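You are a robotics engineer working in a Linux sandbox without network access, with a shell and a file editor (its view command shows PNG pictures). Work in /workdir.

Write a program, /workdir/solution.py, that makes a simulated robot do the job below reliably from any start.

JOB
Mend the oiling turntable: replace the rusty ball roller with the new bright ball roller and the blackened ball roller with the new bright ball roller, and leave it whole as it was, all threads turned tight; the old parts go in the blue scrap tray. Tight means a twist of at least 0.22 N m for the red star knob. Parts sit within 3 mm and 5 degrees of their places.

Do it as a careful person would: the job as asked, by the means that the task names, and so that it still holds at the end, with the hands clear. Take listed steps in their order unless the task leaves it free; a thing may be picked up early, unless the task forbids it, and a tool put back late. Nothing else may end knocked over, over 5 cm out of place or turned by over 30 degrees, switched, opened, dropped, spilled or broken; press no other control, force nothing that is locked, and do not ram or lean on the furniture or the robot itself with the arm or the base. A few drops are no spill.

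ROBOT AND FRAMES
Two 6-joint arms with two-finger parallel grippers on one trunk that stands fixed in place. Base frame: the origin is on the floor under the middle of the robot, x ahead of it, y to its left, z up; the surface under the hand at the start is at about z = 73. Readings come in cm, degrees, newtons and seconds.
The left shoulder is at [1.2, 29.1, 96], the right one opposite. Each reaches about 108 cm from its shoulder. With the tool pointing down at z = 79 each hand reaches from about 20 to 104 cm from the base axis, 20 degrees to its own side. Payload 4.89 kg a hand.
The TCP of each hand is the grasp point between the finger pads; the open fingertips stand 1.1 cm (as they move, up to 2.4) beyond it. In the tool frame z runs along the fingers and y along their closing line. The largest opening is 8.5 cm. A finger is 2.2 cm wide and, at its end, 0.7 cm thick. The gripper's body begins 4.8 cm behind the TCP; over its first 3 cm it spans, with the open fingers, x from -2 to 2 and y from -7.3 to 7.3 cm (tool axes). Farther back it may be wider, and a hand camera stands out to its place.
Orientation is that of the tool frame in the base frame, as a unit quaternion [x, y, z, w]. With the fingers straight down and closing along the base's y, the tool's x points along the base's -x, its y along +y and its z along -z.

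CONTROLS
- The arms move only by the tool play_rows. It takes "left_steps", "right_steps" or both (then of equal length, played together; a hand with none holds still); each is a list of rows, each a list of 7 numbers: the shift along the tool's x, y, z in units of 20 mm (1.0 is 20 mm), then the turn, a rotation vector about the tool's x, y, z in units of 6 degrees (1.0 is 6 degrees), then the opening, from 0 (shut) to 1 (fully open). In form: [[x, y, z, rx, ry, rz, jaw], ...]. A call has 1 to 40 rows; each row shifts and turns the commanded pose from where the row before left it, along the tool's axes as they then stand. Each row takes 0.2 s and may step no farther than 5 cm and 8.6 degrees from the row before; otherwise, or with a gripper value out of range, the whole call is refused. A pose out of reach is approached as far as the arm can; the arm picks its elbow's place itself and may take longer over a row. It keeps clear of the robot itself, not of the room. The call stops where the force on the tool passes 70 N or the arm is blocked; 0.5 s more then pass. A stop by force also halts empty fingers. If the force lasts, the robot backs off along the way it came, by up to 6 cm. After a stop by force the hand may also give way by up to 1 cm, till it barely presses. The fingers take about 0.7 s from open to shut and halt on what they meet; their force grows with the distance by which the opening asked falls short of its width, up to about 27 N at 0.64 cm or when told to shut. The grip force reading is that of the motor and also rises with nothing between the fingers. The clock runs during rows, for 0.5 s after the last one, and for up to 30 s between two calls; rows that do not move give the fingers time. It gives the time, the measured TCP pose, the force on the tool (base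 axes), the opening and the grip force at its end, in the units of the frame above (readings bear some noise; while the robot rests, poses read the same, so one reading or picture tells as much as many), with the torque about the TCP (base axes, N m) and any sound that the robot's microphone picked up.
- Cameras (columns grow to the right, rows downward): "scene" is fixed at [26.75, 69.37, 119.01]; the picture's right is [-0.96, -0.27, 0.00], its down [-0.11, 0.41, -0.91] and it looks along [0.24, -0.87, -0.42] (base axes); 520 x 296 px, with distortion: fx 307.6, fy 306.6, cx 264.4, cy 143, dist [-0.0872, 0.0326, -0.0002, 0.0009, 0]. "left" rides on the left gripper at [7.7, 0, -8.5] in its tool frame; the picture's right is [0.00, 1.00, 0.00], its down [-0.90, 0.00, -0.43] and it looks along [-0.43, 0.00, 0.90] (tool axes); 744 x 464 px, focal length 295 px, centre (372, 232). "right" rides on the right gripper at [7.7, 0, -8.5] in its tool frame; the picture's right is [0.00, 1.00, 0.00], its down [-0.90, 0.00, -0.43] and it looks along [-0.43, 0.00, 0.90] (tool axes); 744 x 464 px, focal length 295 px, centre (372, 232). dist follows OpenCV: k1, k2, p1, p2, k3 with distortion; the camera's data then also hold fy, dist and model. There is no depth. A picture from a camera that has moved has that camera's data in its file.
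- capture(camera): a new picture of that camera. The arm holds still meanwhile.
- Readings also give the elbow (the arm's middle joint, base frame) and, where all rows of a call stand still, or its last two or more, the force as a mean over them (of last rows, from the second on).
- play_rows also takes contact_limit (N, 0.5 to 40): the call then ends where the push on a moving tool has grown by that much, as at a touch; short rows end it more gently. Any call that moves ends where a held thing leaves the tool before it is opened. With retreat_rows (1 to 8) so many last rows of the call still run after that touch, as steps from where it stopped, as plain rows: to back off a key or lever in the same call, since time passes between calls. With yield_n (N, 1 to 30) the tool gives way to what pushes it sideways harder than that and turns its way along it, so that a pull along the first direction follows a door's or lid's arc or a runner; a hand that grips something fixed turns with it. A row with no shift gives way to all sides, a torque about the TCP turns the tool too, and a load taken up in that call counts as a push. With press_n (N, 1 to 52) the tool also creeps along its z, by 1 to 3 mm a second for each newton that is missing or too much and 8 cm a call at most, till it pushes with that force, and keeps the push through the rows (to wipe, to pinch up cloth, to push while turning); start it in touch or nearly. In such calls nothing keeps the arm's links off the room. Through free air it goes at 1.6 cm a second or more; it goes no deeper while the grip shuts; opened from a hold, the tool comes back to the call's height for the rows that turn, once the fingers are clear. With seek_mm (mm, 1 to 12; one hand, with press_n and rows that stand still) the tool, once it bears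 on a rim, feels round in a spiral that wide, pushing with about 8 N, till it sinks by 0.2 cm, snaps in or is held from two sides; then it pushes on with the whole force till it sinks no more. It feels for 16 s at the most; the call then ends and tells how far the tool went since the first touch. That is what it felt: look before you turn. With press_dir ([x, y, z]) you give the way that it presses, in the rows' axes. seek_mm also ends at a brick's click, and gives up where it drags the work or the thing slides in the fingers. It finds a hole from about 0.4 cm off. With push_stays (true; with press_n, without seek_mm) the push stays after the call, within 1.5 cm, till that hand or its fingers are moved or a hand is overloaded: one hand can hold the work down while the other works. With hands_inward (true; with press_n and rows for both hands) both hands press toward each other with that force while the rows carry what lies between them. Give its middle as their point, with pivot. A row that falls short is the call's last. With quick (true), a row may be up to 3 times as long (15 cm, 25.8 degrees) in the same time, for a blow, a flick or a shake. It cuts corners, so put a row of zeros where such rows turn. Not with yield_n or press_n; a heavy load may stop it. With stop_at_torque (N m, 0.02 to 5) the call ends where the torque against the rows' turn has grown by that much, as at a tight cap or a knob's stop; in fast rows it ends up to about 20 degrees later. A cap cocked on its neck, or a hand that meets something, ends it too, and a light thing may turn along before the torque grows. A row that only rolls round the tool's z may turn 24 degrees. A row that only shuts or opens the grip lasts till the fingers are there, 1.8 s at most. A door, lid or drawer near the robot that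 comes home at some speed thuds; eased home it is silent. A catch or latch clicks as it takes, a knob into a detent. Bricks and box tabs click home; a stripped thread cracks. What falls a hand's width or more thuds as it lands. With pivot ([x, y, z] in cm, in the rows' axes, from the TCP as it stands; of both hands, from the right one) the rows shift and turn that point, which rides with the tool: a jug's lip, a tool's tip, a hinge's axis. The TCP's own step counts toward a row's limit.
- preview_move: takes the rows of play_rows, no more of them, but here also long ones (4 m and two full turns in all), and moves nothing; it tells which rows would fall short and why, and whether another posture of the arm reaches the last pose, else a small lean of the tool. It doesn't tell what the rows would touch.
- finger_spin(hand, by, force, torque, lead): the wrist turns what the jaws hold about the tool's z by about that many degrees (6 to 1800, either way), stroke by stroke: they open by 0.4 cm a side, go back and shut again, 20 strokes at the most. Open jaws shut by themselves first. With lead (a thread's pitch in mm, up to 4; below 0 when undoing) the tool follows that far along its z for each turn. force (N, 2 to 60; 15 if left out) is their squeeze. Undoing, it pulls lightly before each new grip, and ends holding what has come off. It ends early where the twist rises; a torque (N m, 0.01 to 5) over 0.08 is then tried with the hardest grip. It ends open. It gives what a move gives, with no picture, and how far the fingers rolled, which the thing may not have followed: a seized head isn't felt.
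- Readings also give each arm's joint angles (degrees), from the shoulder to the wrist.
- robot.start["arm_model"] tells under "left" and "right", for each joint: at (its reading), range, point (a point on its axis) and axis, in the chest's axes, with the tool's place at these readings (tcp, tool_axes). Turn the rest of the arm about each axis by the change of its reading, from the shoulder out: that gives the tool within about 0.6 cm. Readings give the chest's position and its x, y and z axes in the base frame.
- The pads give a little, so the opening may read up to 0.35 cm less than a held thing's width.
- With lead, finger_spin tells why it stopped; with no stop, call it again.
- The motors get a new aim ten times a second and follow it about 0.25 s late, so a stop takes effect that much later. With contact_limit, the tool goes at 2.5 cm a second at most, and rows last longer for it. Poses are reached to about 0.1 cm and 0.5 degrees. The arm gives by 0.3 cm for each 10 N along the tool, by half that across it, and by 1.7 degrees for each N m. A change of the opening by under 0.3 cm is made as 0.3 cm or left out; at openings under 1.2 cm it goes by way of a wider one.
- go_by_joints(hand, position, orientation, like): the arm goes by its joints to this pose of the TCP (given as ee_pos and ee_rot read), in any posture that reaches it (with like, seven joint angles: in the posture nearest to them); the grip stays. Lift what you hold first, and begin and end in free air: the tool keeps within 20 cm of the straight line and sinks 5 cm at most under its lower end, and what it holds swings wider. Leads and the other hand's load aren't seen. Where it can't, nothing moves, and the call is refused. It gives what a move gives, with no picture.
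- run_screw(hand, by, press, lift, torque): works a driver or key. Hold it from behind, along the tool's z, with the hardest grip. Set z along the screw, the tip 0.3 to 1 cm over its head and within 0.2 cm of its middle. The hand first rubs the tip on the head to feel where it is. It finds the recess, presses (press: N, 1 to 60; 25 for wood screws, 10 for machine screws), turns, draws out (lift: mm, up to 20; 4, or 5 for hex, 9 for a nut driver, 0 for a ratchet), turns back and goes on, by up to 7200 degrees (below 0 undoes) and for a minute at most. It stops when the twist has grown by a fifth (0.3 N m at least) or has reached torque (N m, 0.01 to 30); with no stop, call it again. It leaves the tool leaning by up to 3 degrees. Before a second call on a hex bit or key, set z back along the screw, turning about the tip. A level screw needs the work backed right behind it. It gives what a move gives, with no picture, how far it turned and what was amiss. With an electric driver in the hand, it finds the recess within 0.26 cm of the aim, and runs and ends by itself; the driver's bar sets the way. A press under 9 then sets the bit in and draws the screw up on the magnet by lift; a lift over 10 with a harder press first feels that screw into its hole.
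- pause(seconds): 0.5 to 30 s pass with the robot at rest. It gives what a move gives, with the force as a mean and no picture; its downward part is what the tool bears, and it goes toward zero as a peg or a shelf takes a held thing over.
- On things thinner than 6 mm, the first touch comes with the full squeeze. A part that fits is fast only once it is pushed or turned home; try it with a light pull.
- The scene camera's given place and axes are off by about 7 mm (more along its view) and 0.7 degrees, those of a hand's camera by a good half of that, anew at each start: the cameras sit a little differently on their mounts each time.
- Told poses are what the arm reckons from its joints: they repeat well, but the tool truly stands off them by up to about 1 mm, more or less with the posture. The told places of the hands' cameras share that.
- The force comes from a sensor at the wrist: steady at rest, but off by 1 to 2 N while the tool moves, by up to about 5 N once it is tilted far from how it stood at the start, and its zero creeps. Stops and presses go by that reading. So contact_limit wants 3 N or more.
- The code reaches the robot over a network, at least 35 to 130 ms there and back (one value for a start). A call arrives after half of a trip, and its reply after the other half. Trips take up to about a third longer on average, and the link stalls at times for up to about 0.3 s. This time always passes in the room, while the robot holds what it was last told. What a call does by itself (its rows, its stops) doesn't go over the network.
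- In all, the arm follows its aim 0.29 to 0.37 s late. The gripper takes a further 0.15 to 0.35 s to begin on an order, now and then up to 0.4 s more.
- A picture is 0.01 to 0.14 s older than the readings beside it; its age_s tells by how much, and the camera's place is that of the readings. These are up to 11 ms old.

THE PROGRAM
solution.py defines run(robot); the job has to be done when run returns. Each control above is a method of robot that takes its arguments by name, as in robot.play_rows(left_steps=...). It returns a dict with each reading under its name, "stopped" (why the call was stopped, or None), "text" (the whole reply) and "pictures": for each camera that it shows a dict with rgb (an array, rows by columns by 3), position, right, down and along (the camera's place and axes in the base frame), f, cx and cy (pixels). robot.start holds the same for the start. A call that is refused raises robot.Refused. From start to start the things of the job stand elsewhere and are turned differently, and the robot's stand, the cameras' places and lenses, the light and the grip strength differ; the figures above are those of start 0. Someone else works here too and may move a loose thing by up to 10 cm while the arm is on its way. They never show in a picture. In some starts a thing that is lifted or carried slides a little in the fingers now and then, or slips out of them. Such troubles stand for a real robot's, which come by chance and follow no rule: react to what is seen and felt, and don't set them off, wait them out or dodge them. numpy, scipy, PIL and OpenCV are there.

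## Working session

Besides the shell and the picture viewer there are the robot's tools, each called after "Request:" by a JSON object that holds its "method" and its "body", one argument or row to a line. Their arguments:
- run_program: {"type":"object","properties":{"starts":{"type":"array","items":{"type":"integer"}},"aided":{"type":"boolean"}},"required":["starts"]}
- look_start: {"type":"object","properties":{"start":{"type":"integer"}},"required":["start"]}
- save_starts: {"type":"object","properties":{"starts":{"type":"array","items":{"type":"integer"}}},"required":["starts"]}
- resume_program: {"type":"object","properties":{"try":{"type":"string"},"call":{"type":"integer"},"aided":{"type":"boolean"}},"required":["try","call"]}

Start 0 reads:
clock: 0.0
left_ee_pos: [55.25, 9.47, 109.76]
left_ee_rot: [-0.001, 1.0, 0.0, 0.0]
left_force: [0.0, 0.0, 0.0]
left_torque: [0.0, 0.0, 0.0]
left_finger_gap: 8.52
left_gripper_force: 0.1
left_joint angles: [20.4, 11.5, 0.0, 83.9, 95.4, 90.0, 20.4]
left_elbow: [13.69, 38.41, 137.7]
right_ee_pos: [59.95, -37.56, 108.8]
right_ee_rot: [-0.001, 1.0, -0.001, 0.001]
right_force: [0.0, 0.0, 0.0]
right_torque: [0.0, 0.0, 0.0]
right_finger_gap: 8.52
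right_gripper_force: 0.1
right_joint angles: [-9.6, 4.8, 0.0, 93.0, 97.9, 90.1, -9.7]
right_elbow: [9.7, -41.89, 138.31]
chest position: [0.0, 0.01, 95.99]
chest axes: [[1.0, 0.0004, 0.0], [-0.0004, 1.0, 0.0], [0.0, 0.0, 1.0]]
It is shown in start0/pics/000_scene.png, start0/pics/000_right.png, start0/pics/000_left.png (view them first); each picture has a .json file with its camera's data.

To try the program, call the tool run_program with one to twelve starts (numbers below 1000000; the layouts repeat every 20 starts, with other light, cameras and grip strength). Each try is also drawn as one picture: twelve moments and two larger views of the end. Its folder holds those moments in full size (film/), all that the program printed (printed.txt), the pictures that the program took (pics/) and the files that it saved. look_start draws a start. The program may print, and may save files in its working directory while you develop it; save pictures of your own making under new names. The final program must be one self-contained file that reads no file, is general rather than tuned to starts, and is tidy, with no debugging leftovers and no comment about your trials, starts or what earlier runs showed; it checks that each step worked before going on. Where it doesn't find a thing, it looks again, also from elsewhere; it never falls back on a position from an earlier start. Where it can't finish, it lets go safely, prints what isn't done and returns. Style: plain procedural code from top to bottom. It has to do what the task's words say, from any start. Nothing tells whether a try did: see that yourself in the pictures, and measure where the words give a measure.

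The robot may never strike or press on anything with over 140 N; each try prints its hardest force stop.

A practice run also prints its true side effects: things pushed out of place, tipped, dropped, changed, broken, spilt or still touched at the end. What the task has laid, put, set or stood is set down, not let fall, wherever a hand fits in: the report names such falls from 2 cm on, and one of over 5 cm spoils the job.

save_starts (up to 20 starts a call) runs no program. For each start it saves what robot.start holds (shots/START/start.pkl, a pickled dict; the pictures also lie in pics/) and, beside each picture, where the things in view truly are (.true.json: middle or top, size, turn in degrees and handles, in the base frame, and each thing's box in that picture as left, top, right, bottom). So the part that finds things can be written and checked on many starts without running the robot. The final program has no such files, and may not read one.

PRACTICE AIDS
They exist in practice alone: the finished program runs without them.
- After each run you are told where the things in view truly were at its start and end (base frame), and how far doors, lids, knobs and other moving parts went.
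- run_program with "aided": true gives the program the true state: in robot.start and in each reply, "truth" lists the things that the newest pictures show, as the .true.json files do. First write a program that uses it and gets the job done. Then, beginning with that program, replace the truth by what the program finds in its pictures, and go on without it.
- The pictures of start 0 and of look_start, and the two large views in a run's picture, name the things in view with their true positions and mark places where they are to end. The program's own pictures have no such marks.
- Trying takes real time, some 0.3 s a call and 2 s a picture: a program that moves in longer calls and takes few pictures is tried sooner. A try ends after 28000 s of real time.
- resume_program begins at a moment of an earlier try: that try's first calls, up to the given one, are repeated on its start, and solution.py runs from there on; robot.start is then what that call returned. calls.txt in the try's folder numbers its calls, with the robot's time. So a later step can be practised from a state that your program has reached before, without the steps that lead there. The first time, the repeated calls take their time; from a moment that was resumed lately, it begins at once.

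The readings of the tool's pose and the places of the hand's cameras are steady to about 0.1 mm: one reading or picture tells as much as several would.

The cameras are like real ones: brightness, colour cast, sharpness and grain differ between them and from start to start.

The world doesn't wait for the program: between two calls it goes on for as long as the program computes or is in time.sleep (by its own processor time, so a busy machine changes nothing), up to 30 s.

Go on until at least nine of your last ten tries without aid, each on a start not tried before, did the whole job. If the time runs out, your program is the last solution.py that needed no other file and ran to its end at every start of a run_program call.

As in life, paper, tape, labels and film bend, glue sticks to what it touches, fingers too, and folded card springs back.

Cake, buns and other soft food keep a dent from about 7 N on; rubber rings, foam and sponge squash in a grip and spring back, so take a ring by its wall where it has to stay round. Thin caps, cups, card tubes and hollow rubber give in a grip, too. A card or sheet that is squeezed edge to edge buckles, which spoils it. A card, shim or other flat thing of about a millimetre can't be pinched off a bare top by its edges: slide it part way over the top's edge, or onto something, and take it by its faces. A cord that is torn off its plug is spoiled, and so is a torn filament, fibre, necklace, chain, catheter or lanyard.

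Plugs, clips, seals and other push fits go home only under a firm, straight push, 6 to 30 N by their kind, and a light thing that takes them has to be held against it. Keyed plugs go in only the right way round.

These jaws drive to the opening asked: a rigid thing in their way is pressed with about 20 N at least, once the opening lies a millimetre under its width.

```bash
cd /workdir; ls -laR . | head -50; for f in start0/pics/*.json; do echo $f; cat $f; echo; done; nproc; free -g; python3 -V; pip list 2>/dev/null
```

```text
.:
total 16
drwxr-xr-x  4 agent agent 4096 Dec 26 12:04 .
drwxr-xr-x 22 root  root  4096 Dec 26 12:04 ..
drwxr-xr-x  2 agent agent 4096 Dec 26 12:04 pics
drwxr-xr-x  3 agent agent 4096 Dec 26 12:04 start0

./pics:
total 8
drwxr-xr-x 2 agent agent 4096 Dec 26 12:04 .
drwxr-xr-x 4 agent agent 4096 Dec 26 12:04 ..

./start0:
total 12
drwxr-xr-x 3 agent agent 4096 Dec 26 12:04 .
drwxr-xr-x 4 agent agent 4096 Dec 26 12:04 ..
drwxr-xr-x 2 agent agent 4096 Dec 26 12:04 pics

./start0/pics:
total 1228
drwxr-xr-x 2 agent agent   4096 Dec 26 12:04 .
drwxr-xr-x 3 agent agent   4096 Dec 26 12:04 ..
-rw-r--r-- 1 agent agent    192 Jan  1  1970 000_left.json
-rw-r--r-- 1 agent agent 490491 Jan  1  1970 000_left.png
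-rw-r--r-- 1 agent agent    194 Jan  1  1970 000_right.json
-rw-r--r-- 1 agent agent 505109 Jan  1  1970 000_right.png
-rw-r--r-- 1 agent agent    274 Jan  1  1970 000_scene.json
-rw-r--r-- 1 agent agent 234243 Jan  1  1970 000_scene.png
start0/pics/000_left.json
{"position": [47.53, 9.42, 118.23], "right": [-0.0007, 1.0, 0.0004], "down": [0.9025, 0.0004, 0.4307], "along": [0.4307, 0.0006, -0.9025], "f": 295.0, "cx": 372.0, "cy": 232.0, "age_s": 0.113}
start0/pics/000_right.json
{"position": [52.3, -37.47, 117.26], "right": [-0.0014, 1.0, -0.0018], "down": [0.9023, 0.002, 0.4309], "along": [0.4309, -0.0011, -0.9023], "f": 295.0, "cx": 372.0, "cy": 232.0, "age_s": 0.121}
start0/pics/000_scene.json
{"position": [26.75, 69.37, 119.01], "right": [-0.9639, -0.2663, 0.0], "down": [-0.1119, 0.405, -0.9074], "along": [0.2417, -0.8747, -0.4202], "f": 307.6, "cx": 264.4, "cy": 143.0, "fy": 306.6, "dist": [-0.0872, 0.0326, -0.0002, 0.0009, 0], "model": "radial", "age_s": 0.13}
2
               total        used        free      shared  buff/cache   available
Mem:               3           0           3           0           0           3
Swap:              0           0           0
Python 3.13.15
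```

View /workdir/start0/pics/000_scene.png

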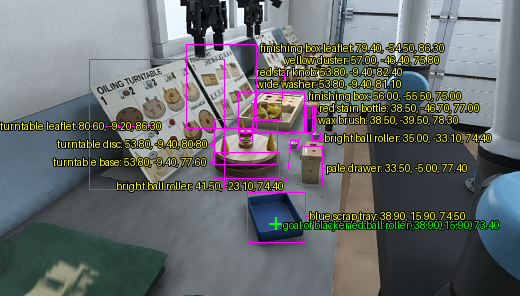

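View /workdir/start0/pics/000_right.png

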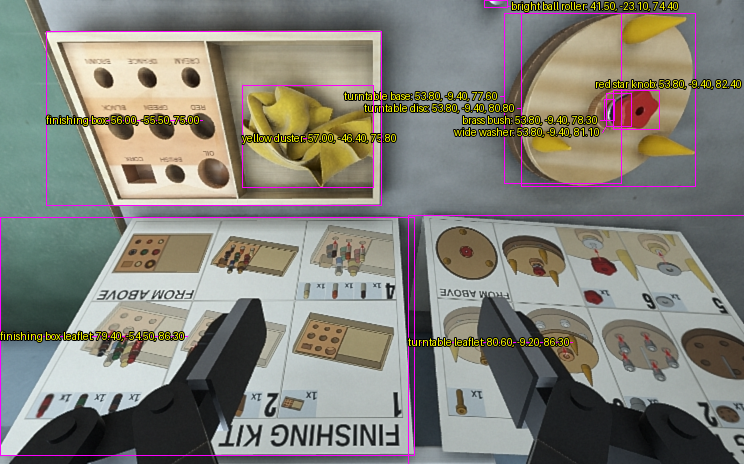

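View /workdir/start0/pics/000_left.png

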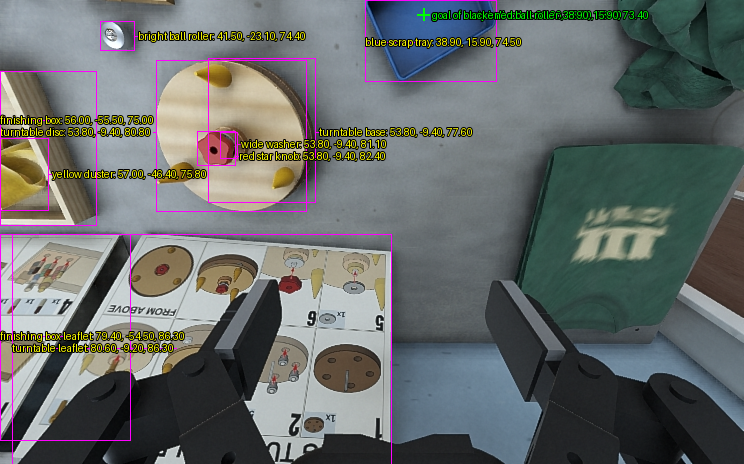

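Request:
{"method": "save_starts", "body": {
  "starts": [0,1,2,3,4,5,6,7,8,9,10,11,12,13,14,15,16,17,18,19]
}}

```text
shots/0: start.pkl, pics/000_scene.true.json, pics/000_right.true.json, pics/000_left.true.json
shots/1: start.pkl, pics/000_scene.true.json, pics/000_right.true.json, pics/000_left.true.json
shots/2: start.pkl, pics/000_scene.true.json, pics/000_right.true.json, pics/000_left.true.json
shots/3: start.pkl, pics/000_scene.true.json, pics/000_right.true.json, pics/000_left.true.json
shots/4: start.pkl, pics/000_scene.true.json, pics/000_right.true.json, pics/000_left.true.json
shots/5: start.pkl, pics/000_scene.true.json, pics/000_right.true.json, pics/000_left.true.json
shots/6: start.pkl, pics/000_scene.true.json, pics/000_right.true.json, pics/000_left.true.json
shots/7: start.pkl, pics/000_scene.true.json, pics/000_right.true.json, pics/000_left.true.json
shots/8: start.pkl, pics/000_scene.true.json, pics/000_right.true.json, pics/000_left.true.json
shots/9: start.pkl, pics/000_scene.true.json, pics/000_right.true.json, pics/000_left.true.json
shots/10: start.pkl, pics/000_scene.true.json, pics/000_right.true.json, pics/000_left.true.json
shots/11: start.pkl, pics/000_scene.true.json, pics/000_right.true.json, pics/000_left.true.json
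shots/12: start.pkl, pics/000_scene.true.json, pics/000_right.true.json, pics/000_left.true.json
shots/13: start.pkl, pics/000_scene.true.json, pics/000_right.true.json, pics/000_left.true.json
shots/14: start.pkl, pics/000_scene.true.json, pics/000_right.true.json, pics/000_left.true.json
shots/15: start.pkl, pics/000_scene.true.json, pics/000_right.true.json, pics/000_left.true.json
shots/16: start.pkl, pics/000_scene.true.json, pics/000_right.true.json, pics/000_left.true.json
shots/17: start.pkl, pics/000_scene.true.json, pics/000_right.true.json, pics/000_left.true.json
shots/18: start.pkl, pics/000_scene.true.json, pics/000_right.true.json, pics/000_left.true.json
shots/19: start.pkl, pics/000_scene.true.json, pics/000_right.true.json, pics/000_left.true.json
```

```bash
cd /workdir; ls shots/0 shots/0/pics; python3 - <<'E'
import pickle,json
s=pickle.load(open('shots/0/start.pkl','rb'))
for k,v in s.items():
    if k=='pictures':
        for c,p in v.items(): print(c,{a:(b if a!='rgb' else b.shape) for a,b in p.items()})
    else: print(k,':',v)
for c in ['scene','left','right']:
    print(c)
    d=json.load(open(f'shots/0/pics/000_{c}.true.json'))
    if isinstance(d,list):
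        for t in d: print(t)
    else: print(d)
E
```

```text
shots/0:
pics
start.pkl

shots/0/pics:
000_left.json
000_left.png
000_left.true.json
000_right.json
000_right.png
000_right.true.json
000_scene.json
000_scene.png
000_scene.true.json
stopped : None
text : clock: 0.0
left_ee_pos: [55.25, 9.47, 109.76]
left_ee_rot: [-0.001, 1.0, 0.0, 0.0]
left_force: [0.0, 0.0, 0.0]
left_torque: [0.0, 0.0, 0.0]
left_finger_gap: 8.52
left_gripper_force: 0.1
left_joint angles: [20.4, 11.5, 0.0, 83.9, 95.4, 90.0, 20.4]
left_elbow: [13.69, 38.41, 137.7]
right_ee_pos: [59.95, -37.56, 108.8]
right_ee_rot: [-0.001, 1.0, -0.001, 0.001]
right_force: [0.0, 0.0, 0.0]
right_torque: [0.0, 0.0, 0.0]
right_finger_gap: 8.52
right_gripper_force: 0.1
right_joint angles: [-9.6, 4.8, 0.0, 93.0, 97.9, 90.1, -9.7]
right_elbow: [9.7, -41.89, 138.31]
chest position: [0.0, 0.01, 95.99]
chest axes: [[1.0, 0.0004, 0.0], [-0.0004, 1.0, 0.0], [0.0, 0.0, 1.0]]
clock : 0.0
left_ee_pos : [55.25, 9.47, 109.76]
left_ee_rot : [-0.001, 1.0, 0.0, 0.0]
left_force : [0.0, 0.0, 0.0]
left_torque : [0.0, 0.0, 0.0]
left_finger_gap : 8.52
left_gripper_force : 0.1
left_joint angles : [20.4, 11.5, 0.0, 83.9, 95.4, 90.0, 20.4]
left_elbow : [13.69, 38.41, 137.7]
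right_ee_pos : [59.95, -37.56, 108.8]
right_ee_rot : [-0.001, 1.0, -0.001, 0.001]
right_force : [0.0, 0.0, 0.0]
right_torque : [0.0, 0.0, 0.0]
right_finger_gap : 8.52
right_gripper_force : 0.1
right_joint angles : [-9.6, 4.8, 0.0, 93.0, 97.9, 90.1, -9.7]
right_elbow : [9.7, -41.89, 138.31]
chest position : [0.0, 0.01, 95.99]
chest axes : [[1.0, 0.0004, 0.0], [-0.0004, 1.0, 0.0], [0.0, 0.0, 1.0]]
scene {'position': array([ 26.75,  69.37, 119.01]), 'right': array([-0.9639, -0.2663,  0.    ]), 'down': array([-0.1119,  0.405 , -0.9074]), 'along': array([ 0.2417, -0.8747, -0.4202]), 'f': 307.6, 'cx': 264.4, 'cy': 143.0, 'fy': 306.6, 'dist': array([-0.0872,  0.0326, -0.0002,  0.0009,  0.    ]), 'model': 'radial', 'age_s': 0.13, 'rgb': (296, 520, 3)}
right {'position': array([ 52.3 , -37.47, 117.26]), 'right': array([-0.0014,  1.    , -0.0018]), 'down': array([0.9023, 0.002 , 0.4309]), 'along': array([ 0.4309, -0.0011, -0.9023]), 'f': 295.0, 'cx': 372.0, 'cy': 232.0, 'age_s': 0.121, 'rgb': (464, 744, 3)}
left {'position': array([ 47.53,   9.42, 118.23]), 'right': array([-7.e-04,  1.e+00,  4.e-04]), 'down': array([9.025e-01, 4.000e-04, 4.307e-01]), 'along': array([ 4.307e-01,  6.000e-04, -9.025e-01]), 'f': 295.0, 'cx': 372.0, 'cy': 232.0, 'age_s': 0.113, 'rgb': (464, 744, 3)}
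arm_model : {'left': {'at': [20.35, 11.48, 0.0, 83.91, 95.41, 90.0, 20.39], 'range': [[-170.0, 170.0], [-95.0, 112.0], [0.0, 0.0], [2.0, 164.0], [-66.0, 273.0], [-170.0, 170.0], [-175.0, 175.0]], 'point': [[6.0, 42.0, 0.0], [1.2, 29.06, 0.0], [1.2, 29.06, 0.0], [13.68, 38.4, 41.65], [50.28, 24.83, 37.97], [45.86, 12.92, 37.97], [55.24, 9.44, 27.98]], 'axis': [[0.0, 0.0, -1.0], [0.3478, 0.9376, 0.0], [0.0, 0.0, 0.0], [0.3478, 0.9376, 0.0], [-0.3478, -0.9376, 0.0], [0.9376, -0.3478, 0.0005], [-0.0005, 0.0002, 1.0]], 'slides': [False, False, False, False, False, False, False], 'tcp': [55.25, 9.44, 13.77], 'tool_axes': [[-1.0, -0.0008, -0.0005], [-0.0008, 1.0, -0.0002], [0.0005, -0.0002, -1.0]]}, 'right': {'at': [-9.61, 4.83, 0.0, 93.03, 97.94, 90.13, -9.67], 'range': [[-170.0, 170.0], [-95.0, 112.0], [0.0, 0.0], [2.0, 164.0], [-66.0, 273.0], [-170.0, 170.0], [-175.0, 175.0]], 'point': [[6.0, -42.0, 0.0], [8.3, -28.39, 0.0], [8.3, -28.39, 0.0], [9.65, -41.91, 42.35], [47.93, -48.39, 36.99], [50.05, -35.87, 36.99], [59.92, -37.56, 27.0]], 'axis': [[0.0, 0.0, 1.0], [0.1669, 0.986, 0.0], [0.0, 0.0, 0.0], [0.1669, 0.986, 0.0], [-0.1669, -0.986, 0.0], [-0.986, 0.1669, -0.0014], [0.001, -0.0025, -1.0]], 'slides': [False, False, False, False, False, False, False], 'tcp': [59.94, -37.6, 12.8], 'tool_axes': [[-1.0, -0.0011, -0.001], [-0.0011, 1.0, -0.0025], [0.001, -0.0025, -1.0]]}}
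scene
{'time_s': 0.0, 'things': [{'name': 'turntable base', 'centre': [53.8, -9.4, 77.6], 'size': [20.0, 20.0, 9.2], 'yaw': -92.0, 'tilt': 0, 'foot_top_z': [73.0, 82.2], 'box': [213, 152, 279, 178]}, {'name': 'bright ball roller', 'centre': [35.0, -33.1, 74.4], 'size': [2.8, 2.8, 2.8], 'yaw': -126.0, 'tilt': 0, 'foot_top_z': [73.0, 75.8], 'box': [312, 131, 320, 140]}, {'name': 'bright ball roller', 'centre': [41.5, -23.1, 74.4], 'size': [2.8, 2.8, 2.8], 'yaw': 75.0, 'tilt': 0, 'foot_top_z': [73.0, 75.8], 'box': [290, 140, 298, 149]}, {'name': 'turntable disc', 'centre': [53.8, -9.4, 80.8], 'size': [19.0, 19.0, 7.0], 'yaw': -92.0, 'tilt': 0, 'foot_top_z': [77.3, 84.3], 'box': [214, 119, 277, 164]}, {'name': 'brass bush', 'centre': [53.8, -9.4, 78.3], 'size': [2.6, 2.5, 5.2], 'yaw': -92.0, 'tilt': 0, 'foot_top_z': [75.7, 80.9]}, {'name': 'wide washer', 'centre': [53.8, -9.4, 81.1], 'size': [3.4, 3.2, 0.4], 'yaw': -92.0, 'tilt': 0, 'foot_top_z': [80.9, 81.3], 'box': [240, 137, 252, 141]}, {'name': 'red star knob', 'centre': [53.8, -9.4, 82.4], 'size': [4.0, 3.8, 2.1], 'yaw': -92.0, 'tilt': 0, 'foot_top_z': [81.3, 83.4], 'box': [239, 129, 252, 139]}, {'name': 'turn scrap', 'top': [38.9, 15.9, 73.4], 'size': [12.4, 9.4], 'yaw': -61.0}, {'name': 'yellow duster', 'centre': [57.0, -46.4, 75.8], 'corners': [[52.1, -52.3, 77.9], [57.6, -54.8, 74.5], [60.0, -37.4, 76.4], [54.0, -37.5, 75.3]], 'top_z': 79.8, 'own_corners': [[54.4, -43.5, 73.9], [57.6, -54.3, 73.7], [56.2, -43.4, 78.1], [58.3, -37.4, 76.5]], 'lies_open': 0.18, 'box': [251, 103, 281, 120]}, {'name': 'wax brush', 'centre': [38.5, -39.5, 78.3], 'size': [2.7, 2.7, 10.6], 'yaw': -90.0, 'tilt': 0, 'foot_top_z': [73.0, 83.6], 'box': [306, 105, 314, 132]}, {'name': 'finishing box leaflet', 'centre': [79.4, -54.5, 86.3], 'size':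 [42.0, 19.3, 26.5], 'yaw': -90.0, 'tilt': 0, 'foot_top_z': [73.0, 99.5], 'box': [186, 44, 256, 128]}, {'name': 'red stain bottle', 'centre': [38.5, -46.7, 77.0], 'size': [3.0, 3.0, 8.0], 'yaw': -90.0, 'tilt': 0, 'foot_top_z': [73.0, 81.0], 'box': [312, 106, 315, 126]}, {'name': 'blue scrap tray', 'centre': [38.9, 15.9, 74.5], 'size': [13.0, 10.0, 3.0], 'yaw': -61.0, 'tilt': 0, 'foot_top_z': [73.0, 76.0], 'box': [247, 192, 305, 242]}, {'name': 'pale drawer', 'centre': [33.5, -5.0, 77.4], 'size': [6.1, 5.1, 8.8], 'yaw': -83.0, 'tilt': 0, 'foot_top_z': [73.0, 81.8], 'box': [301, 146, 322, 185]}, {'name': 'finishing box', 'centre': [56.0, -55.5, 75.0], 'size': [38.0, 20.8, 4.0], 'yaw': -90.0, 'tilt': 0, 'foot_top_z': [73.0, 77.0], 'box': [238, 92, 304, 132]}, {'name': 'turntable leaflet', 'centre': [80.6, -9.2, 86.3], 'size': [42.0, 19.3, 26.5], 'yaw': -94.0, 'tilt': 0, 'foot_top_z': [73.0, 99.5], 'box': [89, 59, 224, 189]}]}
left
{'time_s': 0.0, 'things': [{'name': 'turntable base', 'centre': [53.8, -9.4, 77.6], 'size': [20.0, 20.0, 9.2], 'yaw': -92.0, 'tilt': 0, 'foot_top_z': [73.0, 82.2], 'box': [208, 58, 315, 202]}, {'name': 'bright ball roller', 'centre': [35.0, -33.1, 74.4], 'size': [2.8, 2.8, 2.8], 'yaw': -126.0, 'tilt': 0, 'foot_top_z': [73.0, 75.8]}, {'name': 'bright ball roller', 'centre': [41.5, -23.1, 74.4], 'size': [2.8, 2.8, 2.8], 'yaw': 75.0, 'tilt': 0, 'foot_top_z': [73.0, 75.8], 'box': [100, 21, 134, 50]}, {'name': 'turntable disc', 'centre': [53.8, -9.4, 80.8], 'size': [19.0, 19.0, 7.0], 'yaw': -92.0, 'tilt': 0, 'foot_top_z': [77.3, 84.3], 'box': [156, 60, 306, 211]}, {'name': 'brass bush', 'centre': [53.8, -9.4, 78.3], 'size': [2.6, 2.5, 5.2], 'yaw': -92.0, 'tilt': 0, 'foot_top_z': [75.7, 80.9]}, {'name': 'wide washer', 'centre': [53.8, -9.4, 81.1], 'size':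 [3.4, 3.2, 0.4], 'yaw': -92.0, 'tilt': 0, 'foot_top_z': [80.9, 81.3], 'box': [220, 132, 237, 158]}, {'name': 'red star knob', 'centre': [53.8, -9.4, 82.4], 'size': [4.0, 3.8, 2.1], 'yaw': -92.0, 'tilt': 0, 'foot_top_z': [81.3, 83.4], 'box': [197, 131, 235, 165]}, {'name': 'turn scrap', 'top': [38.9, 15.9, 73.4], 'size': [12.4, 9.4], 'yaw': -61.0}, {'name': 'yellow duster', 'centre': [57.0, -46.4, 75.8], 'corners': [[52.1, -52.3, 77.9], [57.6, -54.8, 74.5], [60.0, -37.4, 76.4], [54.0, -37.5, 75.3]], 'top_z': 79.8, 'own_corners': [[54.4, -43.5, 73.9], [57.6, -54.3, 73.7], [56.2, -43.4, 78.1], [58.3, -37.4, 76.5]], 'lies_open': 0.18, 'box': [0, 138, 48, 210]}, {'name': 'wax brush', 'centre': [38.5, -39.5, 78.3], 'size': [2.7, 2.7, 10.6], 'yaw': -90.0, 'tilt': 0, 'foot_top_z': [73.0, 83.6]}, {'name': 'finishing box leaflet', 'centre': [79.4, -54.5, 86.3], 'size': [42.0, 19.3, 26.5], 'yaw': -90.0, 'tilt': 0, 'foot_top_z': [73.0, 99.5], 'box': [0, 234, 130, 440]}, {'name': 'red stain bottle', 'centre': [38.5, -46.7, 77.0], 'size': [3.0, 3.0, 8.0], 'yaw': -90.0, 'tilt': 0, 'foot_top_z': [73.0, 81.0]}, {'name': 'blue scrap tray', 'centre': [38.9, 15.9, 74.5], 'size': [13.0, 10.0, 3.0], 'yaw': -61.0, 'tilt': 0, 'foot_top_z': [73.0, 76.0], 'box': [365, 0, 496, 81]}, {'name': 'pale drawer', 'centre': [33.5, -5.0, 77.4], 'size': [6.1, 5.1, 8.8], 'yaw': -83.0, 'tilt': 0, 'foot_top_z': [73.0, 81.8]}, {'name': 'finishing box', 'centre': [56.0, -55.5, 75.0], 'size': [38.0, 20.8, 4.0], 'yaw': -90.0, 'tilt': 0, 'foot_top_z': [73.0, 77.0], 'box': [0, 71, 96, 225]}, {'name': 'turntable leaflet', 'centre': [80.6, -9.2, 86.3], 'size': [42.0, 19.3, 26.5], 'yaw': -94.0, 'tilt': 0, 'foot_top_z': [73.0, 99.5], 'box': [12, 234, 391, 464]}]}
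right
{'time_s': 0.0, 'things': [{'name': 'turntable base', 'centre': [53.8, -9.4, 77.6], 'size': [20.0, 20.0, 9.2], 'yaw': -92.0, 'tilt': 0, 'foot_top_z': [73.0, 82.2], 'box': [504, 13, 621, 183]}, {'name': 'bright ball roller', 'centre': [35.0, -33.1, 74.4], 'size': [2.8, 2.8, 2.8], 'yaw': -126.0, 'tilt': 0, 'foot_top_z': [73.0, 75.8]}, {'name': 'bright ball roller', 'centre': [41.5, -23.1, 74.4], 'size': [2.8, 2.8, 2.8], 'yaw': 75.0, 'tilt': 0, 'foot_top_z': [73.0, 75.8], 'box': [484, 0, 507, 7]}, {'name': 'turntable disc', 'centre': [53.8, -9.4, 80.8], 'size': [19.0, 19.0, 7.0], 'yaw': -92.0, 'tilt': 0, 'foot_top_z': [77.3, 84.3], 'box': [521, 13, 695, 186]}, {'name': 'brass bush', 'centre': [53.8, -9.4, 78.3], 'size': [2.6, 2.5, 5.2], 'yaw': -92.0, 'tilt': 0, 'foot_top_z': [75.7, 80.9], 'box': [604, 99, 614, 120]}, {'name': 'wide washer', 'centre': [53.8, -9.4, 81.1], 'size': [3.4, 3.2, 0.4], 'yaw': -92.0, 'tilt': 0, 'foot_top_z': [80.9, 81.3], 'box': [606, 93, 631, 126]}, {'name': 'red star knob', 'centre': [53.8, -9.4, 82.4], 'size': [4.0, 3.8, 2.1], 'yaw': -92.0, 'tilt': 0, 'foot_top_z': [81.3, 83.4], 'box': [613, 90, 659, 129]}, {'name': 'turn scrap', 'top': [38.9, 15.9, 73.4], 'size': [12.4, 9.4], 'yaw': -61.0}, {'name': 'yellow duster', 'centre': [57.0, -46.4, 75.8], 'corners': [[52.1, -52.3, 77.9], [57.6, -54.8, 74.5], [60.0, -37.4, 76.4], [54.0, -37.5, 75.3]], 'top_z': 79.8, 'own_corners': [[54.4, -43.5, 73.9], [57.6, -54.3, 73.7], [56.2, -43.4, 78.1], [58.3, -37.4, 76.5]], 'lies_open': 0.18, 'box': [242, 85, 373, 187]}, {'name': 'wax brush', 'centre': [38.5, -39.5, 78.3], 'size': [2.7, 2.7, 10.6], 'yaw': -90.0, 'tilt': 0, 'foot_top_z': [73.0, 83.6]}, {'name': 'finishing box leaflet', 'centre': [79.4, -54.5, 86.3], 'size': [42.0, 19.3, 26.5], 'yaw': -90.0, 'tilt':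 0, 'foot_top_z': [73.0, 99.5], 'box': [0, 217, 414, 455]}, {'name': 'red stain bottle', 'centre': [38.5, -46.7, 77.0], 'size': [3.0, 3.0, 8.0], 'yaw': -90.0, 'tilt': 0, 'foot_top_z': [73.0, 81.0]}, {'name': 'blue scrap tray', 'centre': [38.9, 15.9, 74.5], 'size': [13.0, 10.0, 3.0], 'yaw': -61.0, 'tilt': 0, 'foot_top_z': [73.0, 76.0]}, {'name': 'pale drawer', 'centre': [33.5, -5.0, 77.4], 'size': [6.1, 5.1, 8.8], 'yaw': -83.0, 'tilt': 0, 'foot_top_z': [73.0, 81.8]}, {'name': 'finishing box', 'centre': [56.0, -55.5, 75.0], 'size': [38.0, 20.8, 4.0], 'yaw': -90.0, 'tilt': 0, 'foot_top_z': [73.0, 77.0], 'box': [46, 31, 381, 205]}, {'name': 'turntable leaflet', 'centre': [80.6, -9.2, 86.3], 'size': [42.0, 19.3, 26.5], 'yaw': -94.0, 'tilt': 0, 'foot_top_z': [73.0, 99.5], 'box': [408, 215, 744, 464]}]}
```

```bash
cd /workdir; mkdir -p dev; python3 - <<'E'
import pickle,json
for i in range(20):
    s=pickle.load(open(f'shots/{i}/start.pkl','rb'))
    print('==',i,s['left_ee_pos'],s['right_ee_pos'],s['chest position'],s['pictures']['scene']['position'])
    seen={}
    for c in ['scene','left','right']:
        d=json.load(open(f'shots/{i}/pics/000_{c}.true.json'))
        for t in d['things']:
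            k=(t['name'],tuple(t.get('centre',t.get('top'))))
            seen[k]=t
    for (n,c),t in seen.items():
        if n in('brass bush','wide washer','turn scrap','turntable disc'): continue
        print('   ',n,c,t.get('size'),t.get('yaw'),t.get('tilt') or '')
E
```

```text
== 0 [55.25, 9.47, 109.76] [59.95, -37.56, 108.8] [0.0, 0.01, 95.99] [ 26.75  69.37 119.01]
    turntable base (53.8, -9.4, 77.6) [20.0, 20.0, 9.2] -92.0 
    bright ball roller (35.0, -33.1, 74.4) [2.8, 2.8, 2.8] -126.0 
    bright ball roller (41.5, -23.1, 74.4) [2.8, 2.8, 2.8] 75.0 
    red star knob (53.8, -9.4, 82.4) [4.0, 3.8, 2.1] -92.0 
    yellow duster (57.0, -46.4, 75.8) None None 
    wax brush (38.5, -39.5, 78.3) [2.7, 2.7, 10.6] -90.0 
    finishing box leaflet (79.4, -54.5, 86.3) [42.0, 19.3, 26.5] -90.0 
    red stain bottle (38.5, -46.7, 77.0) [3.0, 3.0, 8.0] -90.0 
    blue scrap tray (38.9, 15.9, 74.5) [13.0, 10.0, 3.0] -61.0 
    pale drawer (33.5, -5.0, 77.4) [6.1, 5.1, 8.8] -83.0 
    finishing box (56.0, -55.5, 75.0) [38.0, 20.8, 4.0] -90.0 
    turntable leaflet (80.6, -9.2, 86.3) [42.0, 19.3, 26.5] -94.0 
== 1 [55.09, 10.02, 100.68] [57.55, -48.69, 102.68] [-0.0, 0.01, 96.01] [ 11.87 101.14 115.52]
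    turntable base (49.1, -18.5, 77.6) [20.0, 20.0, 9.2] -80.0 
    bright ball roller (28.0, -27.6, 75.0) [2.8, 2.8, 2.8] -87.0 
    bright ball roller (34.4, -38.7, 74.4) [2.8, 2.8, 2.8] -47.0 
    bright ball roller (46.0, -12.5, 75.9) [2.8, 2.8, 2.8] -80.0 
    red star knob (49.1, -18.5, 82.4) [4.0, 3.8, 2.1] -80.0 
    yellow duster (52.0, -51.4, 75.8) None None 
    finishing box leaflet (74.4, -59.5, 86.3) [42.0, 19.3, 26.5] -90.0 
    finishing box (51.0, -60.5, 75.0) [38.0, 20.8, 4.0] -90.0 
    turntable leaflet (72.7, -11.4, 86.3) [42.0, 19.3, 26.5] -90.0 
    wax brush (33.5, -44.5, 78.3) [2.7, 2.7, 10.6] -90.0 
    blue scrap tray (32.0, 12.2, 74.5) [13.0, 10.0, 3.0] -66.0 
    red stain bottle (33.5, -51.7, 77.0) [3.0, 3.0, 8.0] -90.0 
== 2 [54.0, 15.04, 103.95] [56.81, -33.22, 107.02] [0.0, 0.01, 96.01] [ -2.3  -87.7  156.78]
    turntable base (52.3, -13.8, 77.6) [20.0, 20.0, 9.2] -82.0 
    bright ball roller (32.5, -18.2, 75.0) [2.8, 2.8, 2.8] -98.0 
    bright ball roller (31.7, -23.7, 75.0) [2.8, 2.8, 2.8] -98.0 
    red star knob (52.3, -13.8, 82.4) [4.0, 3.8, 2.1] -82.0 
    yellow duster (57.0, -41.4, 75.8) None None 
    blue scrap tray (41.4, 16.0, 74.5) [13.0, 10.0, 3.0] -73.0 
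    wax brush (38.5, -34.5, 78.3) [2.7, 2.7, 10.6] -90.0 
    turntable leaflet (76.7, -0.1, 86.3) [42.0, 19.3, 26.5] -92.0 
    pale drawer (33.5, 0.0, 77.4) [6.1, 5.1, 8.8] -83.0 
    red stain bottle (38.5, -41.7, 77.0) [3.0, 3.0, 8.0] -90.0 
    finishing box leaflet (79.4, -49.5, 86.3) [42.0, 19.3, 26.5] -90.0 
    cork block (38.5, -48.9, 76.5) [4.0, 2.6, 7.0] -90.0 
== 3 [63.4, 14.78, 106.08] [62.08, -43.62, 110.32] [-0.01, -0.01, 96.0] [ 33.66  66.79 108.34]
    turntable base (55.7, -9.1, 77.6) [20.0, 20.0, 9.2] -85.0 
    bright ball roller (32.0, -35.9, 74.4) [2.8, 2.8, 2.8] 171.0 
    bright ball roller (38.9, -32.2, 75.0) [2.8, 2.8, 2.8] -83.0 
    bright ball roller (53.0, -2.9, 75.9) [2.8, 2.8, 2.8] -85.0 
    red star knob (55.7, -9.1, 82.4) [4.0, 3.8, 2.1] -85.0 
    yellow duster (57.0, -51.4, 75.8) None None 
    finishing box leaflet (79.4, -59.5, 86.3) [42.0, 19.3, 26.5] -90.0 
    wax brush (38.5, -44.5, 78.3) [2.7, 2.7, 10.6] -90.0 
    turntable leaflet (78.7, -13.0, 86.3) [42.0, 19.3, 26.5] -93.0 
    red stain bottle (38.5, -51.7, 77.0) [3.0, 3.0, 8.0] -90.0 
    finishing box (56.0, -60.5, 75.0) [38.0, 20.8, 4.0] -90.0 
    folded green t-shirt (71.9, 43.6, 75.9) [28.6, 37.2, 2.0] -89.0 
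== 4 [55.89, 4.07, 106.93] [54.06, -50.23, 102.51] [0.01, 0.01, 96.01] [ 37.87  60.18 107.81]
    turntable base (54.6, -24.4, 77.6) [20.0, 20.0, 9.2] -82.0 
    bright ball roller (36.2, -36.7, 74.4) [2.8, 2.8, 2.8] -95.0 
    bright ball roller (51.6, -18.3, 75.9) [2.8, 2.8, 2.8] -82.0 
    red star knob (54.6, -24.4, 82.4) [4.0, 3.8, 2.1] -82.0 
    yellow duster (57.0, -51.4, 75.8) None None 
    wax brush (38.5, -44.5, 78.3) [2.7, 2.7, 10.6] -90.0 
    red stain bottle (38.5, -51.7, 77.0) [3.0, 3.0, 8.0] -90.0 
    cork block (38.5, -58.9, 76.5) [4.0, 2.6, 7.0] -90.0 
    finishing box (56.0, -60.5, 75.0) [38.0, 20.8, 4.0] -90.0 
    finishing box leaflet (79.4, -59.5, 86.3) [42.0, 19.3, 26.5] -90.0 
    yellow oil bottle (38.5, -66.1, 77.8) [4.0, 4.0, 9.5] -90.0 
    black stain bottle (31.0, -48.1, 77.0) [3.0, 3.0, 8.0] -90.0 
== 5 [54.84, 11.64, 104.04] [66.45, -41.2, 99.92] [-0.01, 0.0, 96.0] [  4.58 -70.1  138.3 ]
    turntable base (50.8, -12.0, 77.6) [20.0, 20.0, 9.2] -86.0 
    bright ball roller (34.4, -19.0, 74.4) [2.8, 2.8, 2.8] -9.0 
    bright ball roller (34.8, -11.0, 74.4) [2.8, 2.8, 2.8] -142.0 
    red star knob (50.8, -12.0, 82.4) [4.0, 3.8, 2.1] -86.0 
    finishing box leaflet (74.4, -44.5, 86.3) [42.0, 19.3, 26.5] -90.0 
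    yellow duster (52.0, -36.4, 75.8) None None 
    turntable leaflet (74.2, 2.3, 86.3) [42.0, 19.3, 26.5] -93.0 
    finishing box (51.0, -45.5, 75.0) [38.0, 20.8, 4.0] -90.0 
    pale drawer (28.5, 5.0, 77.4) [6.1, 5.1, 8.8] -83.0 
    blue scrap tray (34.8, 26.9, 74.5) [13.0, 10.0, 3.0] -65.0 
    cork block (33.5, -43.9, 76.5) [4.0, 2.6, 7.0] -90.0 
    red stain bottle (33.5, -36.7, 77.0) [3.0, 3.0, 8.0] -90.0 
    wax brush (33.5, -29.5, 78.3) [2.7, 2.7, 10.6] -90.0 
== 6 [56.06, 1.31, 106.61] [53.14, -51.89, 109.19] [-0.02, -0.02, 96.0] [ 23.76  62.27 122.77]
    turntable base (46.8, -24.3, 77.6) [20.0, 20.0, 9.2] -96.0 
    bright ball roller (30.6, -26.1, 75.0) [2.8, 2.8, 2.8] -98.0 
    bright ball roller (29.9, -31.6, 75.0) [2.8, 2.8, 2.8] -98.0 
    red star knob (46.8, -24.3, 82.4) [4.0, 3.8, 2.1] -96.0 
    yellow duster (52.0, -51.4, 75.8) None None 
    turntable leaflet (74.2, -13.5, 86.3) [42.0, 19.3, 26.5] -95.0 
    finishing box leaflet (74.4, -59.5, 86.3) [42.0, 19.3, 26.5] -90.0 
    finishing box (51.0, -60.5, 75.0) [38.0, 20.8, 4.0] -90.0 
    wax brush (33.5, -44.5, 78.3) [2.7, 2.7, 10.6] -90.0 
    red stain bottle (33.5, -51.7, 77.0) [3.0, 3.0, 8.0] -90.0 
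    cork block (33.5, -58.9, 76.5) [4.0, 2.6, 7.0] -90.0 
    yellow oil bottle (33.5, -66.1, 77.8) [4.0, 4.0, 9.5] -90.0 
== 7 [57.51, 15.15, 99.91] [51.66, -36.49, 103.69] [-0.01, 0.0, 96.0] [ 23.66  72.53 122.94]
    turntable base (49.2, -10.7, 77.6) [20.0, 20.0, 9.2] -77.0 
    bright ball roller (29.6, -15.1, 75.0) [2.8, 2.8, 2.8] -83.0 
    bright ball roller (27.5, -25.2, 74.4) [2.8, 2.8, 2.8] -88.0 
    red star knob (49.2, -10.7, 82.4) [4.0, 3.8, 2.1] -77.0 
    yellow duster (52.0, -41.4, 75.8) None None 
    turntable leaflet (72.5, -4.5, 86.3) [42.0, 19.3, 26.5] -90.0 
    wax brush (33.5, -34.5, 78.3) [2.7, 2.7, 10.6] -90.0 
    red stain bottle (33.5, -41.7, 77.0) [3.0, 3.0, 8.0] -90.0 
    finishing box leaflet (74.4, -49.5, 86.3) [42.0, 19.3, 26.5] -90.0 
    finishing box (51.0, -50.5, 75.0) [38.0, 20.8, 4.0] -90.0 
    cork block (33.5, -48.9, 76.5) [4.0, 2.6, 7.0] -90.0 
    black stain bottle (26.0, -38.1, 77.0) [3.0, 3.0, 8.0] -90.0 
== 8 [62.13, 32.58, 109.03] [67.3, -23.96, 100.6] [0.0, -0.0, 96.0] [   8.3  -145.38  129.2 ]
    turntable base (48.9, 1.3, 77.6) [20.0, 20.0, 9.2] -102.0 
    bright ball roller (31.5, -13.8, 75.0) [2.8, 2.8, 2.8] -86.0 
    bright ball roller (31.9, -19.4, 75.0) [2.8, 2.8, 2.8] -86.0 
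    red star knob (48.9, 1.3, 82.4) [4.0, 3.8, 2.1] -102.0 
    finishing box leaflet (74.4, -44.5, 86.3) [42.0, 19.3, 26.5] -90.0 
    yellow duster (52.0, -36.4, 75.8) None None 
    turntable leaflet (74.5, 5.6, 86.3) [42.0, 19.3, 26.5] -86.0 
    finishing box (51.0, -45.5, 75.0) [38.0, 20.8, 4.0] -90.0 
    wax brush (33.5, -29.5, 78.3) [2.7, 2.7, 10.6] -90.0 
    folded green t-shirt (66.9, 58.6, 75.9) [28.6, 37.2, 2.0] -89.0 
    red stain bottle (33.5, -36.7, 77.0) [3.0, 3.0, 8.0] -90.0 
    blue scrap tray (37.1, 22.9, 74.5) [13.0, 10.0, 3.0] -114.0 
    folded green t-shirt (68.6, 59.1, 73.9) [28.6, 37.2, 2.0] -91.0 
== 9 [65.65, 19.96, 99.8] [66.79, -36.96, 107.41] [-0.0, -0.0, 96.02] [   9.09 -119.63  109.51]
    turntable base (53.7, -10.5, 77.6) [20.0, 20.0, 9.2] -84.0 
    bright ball roller (37.2, -27.3, 75.0) [2.8, 2.8, 2.8] -77.0 
    bright ball roller (52.2, -17.2, 75.9) [2.8, 2.8, 2.8] -84.0 
    bright ball roller (31.6, -30.4, 74.4) [2.8, 2.8, 2.8] -45.0 
    red star knob (53.7, -10.5, 82.4) [4.0, 3.8, 2.1] -84.0 
    finishing box leaflet (79.4, -54.5, 86.3) [42.0, 19.3, 26.5] -90.0 
    yellow duster (57.0, -46.4, 75.8) None None 
    blue scrap tray (40.7, 18.3, 74.5) [13.0, 10.0, 3.0] -100.0 
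    turntable leaflet (75.8, -9.7, 86.3) [42.0, 19.3, 26.5] -90.0 
    folded green t-shirt (71.8, 48.6, 75.9) [28.6, 37.2, 2.0] -89.0 
    folded green t-shirt (73.5, 49.1, 73.9) [28.6, 37.2, 2.0] -91.0 
    wax brush (38.5, -39.5, 78.3) [2.7, 2.7, 10.6] -90.0 
    finishing box (56.0, -55.5, 75.0) [38.0, 20.8, 4.0] -90.0 
== 10 [55.23, 9.53, 105.06] [66.94, -44.41, 106.91] [0.01, 0.01, 96.0] [  8.52 -83.22 123.54]
    turntable base (55.2, -9.9, 77.6) [20.0, 20.0, 9.2] -96.0 
    bright ball roller (40.5, -32.7, 74.4) [2.8, 2.8, 2.8] -64.0 
    bright ball roller (52.4, -16.1, 75.9) [2.8, 2.8, 2.8] -96.0 
    bright ball roller (38.0, -24.3, 75.0) [2.8, 2.8, 2.8] -75.0 
    red star knob (55.2, -9.9, 82.4) [4.0, 3.8, 2.1] -96.0 
    finishing box leaflet (79.4, -54.5, 86.3) [42.0, 19.3, 26.5] -90.0 
    yellow duster (57.0, -46.4, 75.8) None None 
    turntable leaflet (78.9, -8.1, 86.3) [42.0, 19.3, 26.5] -93.0 
    pale drawer (33.5, -5.0, 77.4) [6.1, 5.1, 8.8] -83.0 
    finishing box (56.0, -55.5, 75.0) [38.0, 20.8, 4.0] -90.0 
    blue scrap tray (32.5, 12.8, 74.5) [13.0, 10.0, 3.0] -94.0 
    wax brush (38.5, -39.5, 78.3) [2.7, 2.7, 10.6] -90.0 
== 11 [54.91, 11.24, 109.5] [56.38, -36.6, 101.54] [-0.01, 0.01, 96.0] [ 45.67  71.86 115.49]
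    turntable base (53.7, -7.4, 77.6) [20.0, 20.0, 9.2] -86.0 
    bright ball roller (43.6, -26.0, 75.0) [2.8, 2.8, 2.8] -92.0 
    bright ball roller (36.7, -31.5, 74.4) [2.8, 2.8, 2.8] -116.0 
    bright ball roller (51.1, -1.2, 75.9) [2.8, 2.8, 2.8] -86.0 
    red star knob (53.7, -7.4, 82.4) [4.0, 3.8, 2.1] -86.0 
    wax brush (43.5, -39.5, 78.3) [2.7, 2.7, 10.6] -90.0 
    yellow duster (62.0, -46.4, 75.8) None None 
    red stain bottle (43.5, -46.7, 77.0) [3.0, 3.0, 8.0] -90.0 
    spare roller holder (43.5, -28.8, 73.9) [11.0, 5.6, 1.8] -92.0 
    black stain bottle (36.0, -43.1, 77.0) [3.0, 3.0, 8.0] -90.0 
    cork block (43.5, -53.9, 76.5) [4.0, 2.6, 7.0] -90.0 
    finishing box (61.0, -55.5, 75.0) [38.0, 20.8, 4.0] -90.0 
== 12 [55.2, 9.66, 108.6] [58.42, -40.31, 107.25] [0.01, 0.0, 96.0] [  -1.4  -118.57  114.31]
    turntable base (48.6, -13.2, 77.6) [20.0, 20.0, 9.2] -86.0 
    bright ball roller (27.1, -23.4, 74.4) [2.8, 2.8, 2.8] 105.0 
    bright ball roller (47.0, -19.8, 75.9) [2.8, 2.8, 2.8] -86.0 
    bright ball roller (31.9, -33.6, 74.4) [2.8, 2.8, 2.8] -139.0 
    red star knob (48.6, -13.2, 82.4) [4.0, 3.8, 2.1] -86.0 
    yellow duster (52.0, -46.4, 75.8) None None 
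    finishing box leaflet (74.4, -54.5, 86.3) [42.0, 19.3, 26.5] -90.0 
    turntable leaflet (72.9, -6.3, 86.3) [42.0, 19.3, 26.5] -92.0 
    wax brush (33.5, -39.5, 78.3) [2.7, 2.7, 10.6] -90.0 
    finishing box (51.0, -55.5, 75.0) [38.0, 20.8, 4.0] -90.0 
    red stain bottle (33.5, -46.7, 77.0) [3.0, 3.0, 8.0] -90.0 
    cork block (33.5, -53.9, 76.5) [4.0, 2.6, 7.0] -90.0 
    blue scrap tray (31.4, 9.3, 74.5) [13.0, 10.0, 3.0] 104.0 
== 13 [54.91, 11.4, 107.78] [67.09, -37.28, 105.16] [0.01, -0.02, 96.0] [  -3.06 -118.25  112.66]
    turntable base (47.6, -7.3, 77.6) [20.0, 20.0, 9.2] -97.0 
    bright ball roller (28.7, -21.7, 75.0) [2.8, 2.8, 2.8] -89.0 
    bright ball roller (44.8, -13.5, 75.9) [2.8, 2.8, 2.8] -97.0 
    bright ball roller (31.5, -31.3, 74.4) [2.8, 2.8, 2.8] -63.0 
    red star knob (47.6, -7.3, 82.4) [4.0, 3.8, 2.1] -97.0 
    finishing box leaflet (74.4, -54.5, 86.3) [42.0, 19.3, 26.5] -90.0 
    yellow duster (52.0, -46.4, 75.8) None None 
    turntable leaflet (70.8, -8.2, 86.3) [42.0, 19.3, 26.5] -90.0 
    finishing box (51.0, -55.5, 75.0) [38.0, 20.8, 4.0] -90.0 
    wax brush (33.5, -39.5, 78.3) [2.7, 2.7, 10.6] -90.0 
    pale drawer (28.5, -5.0, 77.4) [6.1, 5.1, 8.8] -83.0 
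    blue scrap tray (27.1, 10.0, 74.5) [13.0, 10.0, 3.0] -92.0 
== 14 [54.39, 13.62, 105.31] [65.55, -26.82, 106.96] [0.0, 0.01, 95.99] [ 12.15 -77.65 115.98]
    turntable base (43.3, -5.2, 77.6) [20.0, 20.0, 9.2] -88.0 
    bright ball roller (26.7, -27.8, 75.0) [2.8, 2.8, 2.8] -78.0 
    bright ball roller (41.4, -11.7, 75.9) [2.8, 2.8, 2.8] -88.0 
    bright ball roller (36.1, -24.6, 74.4) [2.8, 2.8, 2.8] -70.0 
    red star knob (43.3, -5.2, 82.4) [4.0, 3.8, 2.1] -88.0 
    turntable leaflet (66.0, -4.0, 86.3) [42.0, 19.3, 26.5] -89.0 
    blue scrap tray (36.1, 18.9, 74.5) [13.0, 10.0, 3.0] -73.0 
    finishing box leaflet (74.4, -54.5, 86.3) [42.0, 19.3, 26.5] -90.0 
    yellow duster (52.0, -46.4, 75.8) None None 
    pale drawer (28.5, -5.0, 77.4) [6.1, 5.1, 8.8] -83.0 
    wax brush (33.5, -39.5, 78.3) [2.7, 2.7, 10.6] -90.0 
== 15 [58.33, 14.69, 109.72] [66.34, -36.27, 106.44] [-0.0, 0.0, 95.99] [ 38.89 -83.8  124.1 ]
    turntable base (52.0, -7.5, 77.6) [20.0, 20.0, 9.2] -87.0 
    bright ball roller (41.3, -26.1, 74.4) [2.8, 2.8, 2.8] 31.0 
    bright ball roller (50.2, -14.1, 75.9) [2.8, 2.8, 2.8] -87.0 
    bright ball roller (40.3, -33.4, 74.4) [2.8, 2.8, 2.8] 91.0 
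    red star knob (52.0, -7.5, 82.4) [4.0, 3.8, 2.1] -87.0 
    finishing box leaflet (79.4, -54.5, 86.3) [42.0, 19.3, 26.5] -90.0 
    yellow duster (57.0, -46.4, 75.8) None None 
    turntable leaflet (76.4, -8.1, 86.3) [42.0, 19.3, 26.5] -82.0 
    wax brush (38.5, -39.5, 78.3) [2.7, 2.7, 10.6] -90.0 
    blue scrap tray (39.4, 16.9, 74.5) [13.0, 10.0, 3.0] -90.0 
    finishing box (56.0, -55.5, 75.0) [38.0, 20.8, 4.0] -90.0 
    red stain bottle (38.5, -46.7, 77.0) [3.0, 3.0, 8.0] -90.0 
== 16 [55.43, 8.29, 108.12] [59.17, -42.81, 104.69] [-0.01, 0.01, 96.01] [ 11.02 -91.18 104.35]
    turntable base (50.1, -17.2, 77.6) [20.0, 20.0, 9.2] -91.0 
    bright ball roller (27.2, -20.1, 74.4) [2.8, 2.8, 2.8] 32.0 
    bright ball roller (47.9, -23.6, 75.9) [2.8, 2.8, 2.8] -91.0 
    bright ball roller (26.6, -28.2, 74.4) [2.8, 2.8, 2.8] 115.0 
    red star knob (50.1, -17.2, 82.4) [4.0, 3.8, 2.1] -91.0 
    rusty ball roller (43.3, -17.0, 75.9) [2.8, 2.8, 2.8] -91.0 
    finishing box leaflet (74.4, -54.5, 86.3) [42.0, 19.3, 26.5] -90.0 
    yellow duster (52.0, -46.4, 75.8) None None 
    turntable leaflet (75.7, -4.6, 86.3) [42.0, 19.3, 26.5] -94.0 
    finishing box (51.0, -55.5, 75.0) [38.0, 20.8, 4.0] -90.0 
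    wax brush (33.5, -39.5, 78.3) [2.7, 2.7, 10.6] -90.0 
    blue scrap tray (39.7, 7.4, 74.5) [13.0, 10.0, 3.0] 1.0 
== 17 [62.33, 22.45, 105.12] [64.93, -37.08, 105.48] [-0.0, -0.01, 96.02] [ 11.08 -79.41 118.38]
    turntable base (52.4, -8.7, 77.6) [20.0, 20.0, 9.2] -94.0 
    bright ball roller (33.7, -24.4, 75.0) [2.8, 2.8, 2.8] -76.0 
    bright ball roller (49.9, -15.0, 75.9) [2.8, 2.8, 2.8] -94.0 
    bright ball roller (41.4, -25.4, 74.4) [2.8, 2.8, 2.8] -132.0 
    red star knob (52.4, -8.7, 82.4) [4.0, 3.8, 2.1] -94.0 
    yellow duster (57.0, -46.4, 75.8) None None 
    finishing box leaflet (79.4, -54.5, 86.3) [42.0, 19.3, 26.5] -90.0 
    wax brush (38.5, -39.5, 78.3) [2.7, 2.7, 10.6] -90.0 
    turntable leaflet (75.4, -7.7, 86.3) [42.0, 19.3, 26.5] -87.0 
    finishing box (56.0, -55.5, 75.0) [38.0, 20.8, 4.0] -90.0 
    blue scrap tray (40.0, 13.0, 74.5) [13.0, 10.0, 3.0] -95.0 
    folded green t-shirt (71.8, 48.6, 75.9) [28.6, 37.2, 2.0] -89.0 
    red stain bottle (38.5, -46.7, 77.0) [3.0, 3.0, 8.0] -90.0 
== 18 [53.27, 17.44, 104.54] [54.88, -42.57, 105.46] [-0.01, 0.01, 96.01] [ 15.7  -90.08 106.81]
    turntable base (46.4, -8.9, 77.6) [20.0, 20.0, 9.2] -97.0 
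    bright ball roller (28.5, -23.4, 75.0) [2.8, 2.8, 2.8] -92.0 
    bright ball roller (43.5, -15.1, 75.9) [2.8, 2.8, 2.8] -97.0 
    bright ball roller (35.1, -26.3, 74.4) [2.8, 2.8, 2.8] -16.0 
    red star knob (46.4, -8.9, 82.4) [4.0, 3.8, 2.1] -97.0 
    yellow duster (52.0, -46.4, 75.8) None None 
    finishing box leaflet (74.4, -54.5, 86.3) [42.0, 19.3, 26.5] -90.0 
    wax brush (33.5, -39.5, 78.3) [2.7, 2.7, 10.6] -90.0 
    finishing box (51.0, -55.5, 75.0) [38.0, 20.8, 4.0] -90.0 
    red stain bottle (33.5, -46.7, 77.0) [3.0, 3.0, 8.0] -90.0 
    cork block (33.5, -53.9, 76.5) [4.0, 2.6, 7.0] -90.0 
    blue scrap tray (31.3, 11.9, 74.5) [13.0, 10.0, 3.0] -102.0 
    turntable leaflet (73.0, -6.2, 86.3) [42.0, 19.3, 26.5] -92.0 
== 19 [59.02, 9.9, 107.02] [54.59, -36.24, 108.78] [-0.01, 0.01, 96.01] [ -9.31 -89.24 153.5 ]
    turntable base (54.1, -14.2, 77.6) [20.0, 20.0, 9.2] -81.0 
    bright ball roller (35.0, -20.4, 75.0) [2.8, 2.8, 2.8] -123.0 
    bright ball roller (31.9, -25.1, 75.0) [2.8, 2.8, 2.8] -123.0 
    red star knob (54.1, -14.2, 82.4) [4.0, 3.8, 2.1] -81.0 
    turntable leaflet (78.7, 2.4, 86.3) [42.0, 19.3, 26.5] -94.0 
    yellow duster (57.0, -41.4, 75.8) None None 
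    wax brush (38.5, -34.5, 78.3) [2.7, 2.7, 10.6] -90.0 
    red stain bottle (38.5, -41.7, 77.0) [3.0, 3.0, 8.0] -90.0 
    cork block (38.5, -48.9, 76.5) [4.0, 2.6, 7.0] -90.0 
    blue scrap tray (41.0, 19.0, 74.5) [13.0, 10.0, 3.0] -63.0 
    finishing box leaflet (79.4, -49.5, 86.3) [42.0, 19.3, 26.5] -90.0 
    finishing box (56.0, -50.5, 75.0) [38.0, 20.8, 4.0] -90.0 
```

```bash
cd /workdir; python3 - <<'E'
from PIL import Image
import numpy as np
for part in range(2):
    W=Image.new('RGB',(520*3,296*4))
    for k in range(10):
        i=part*10+k
        W.paste(Image.open(f'shots/{i}/pics/000_scene.png').resize((520,296)),((k%3)*520,(k//3)*296))
    W.save(f'dev/scenes{part}.png')
E
```

```text
(no output)
```

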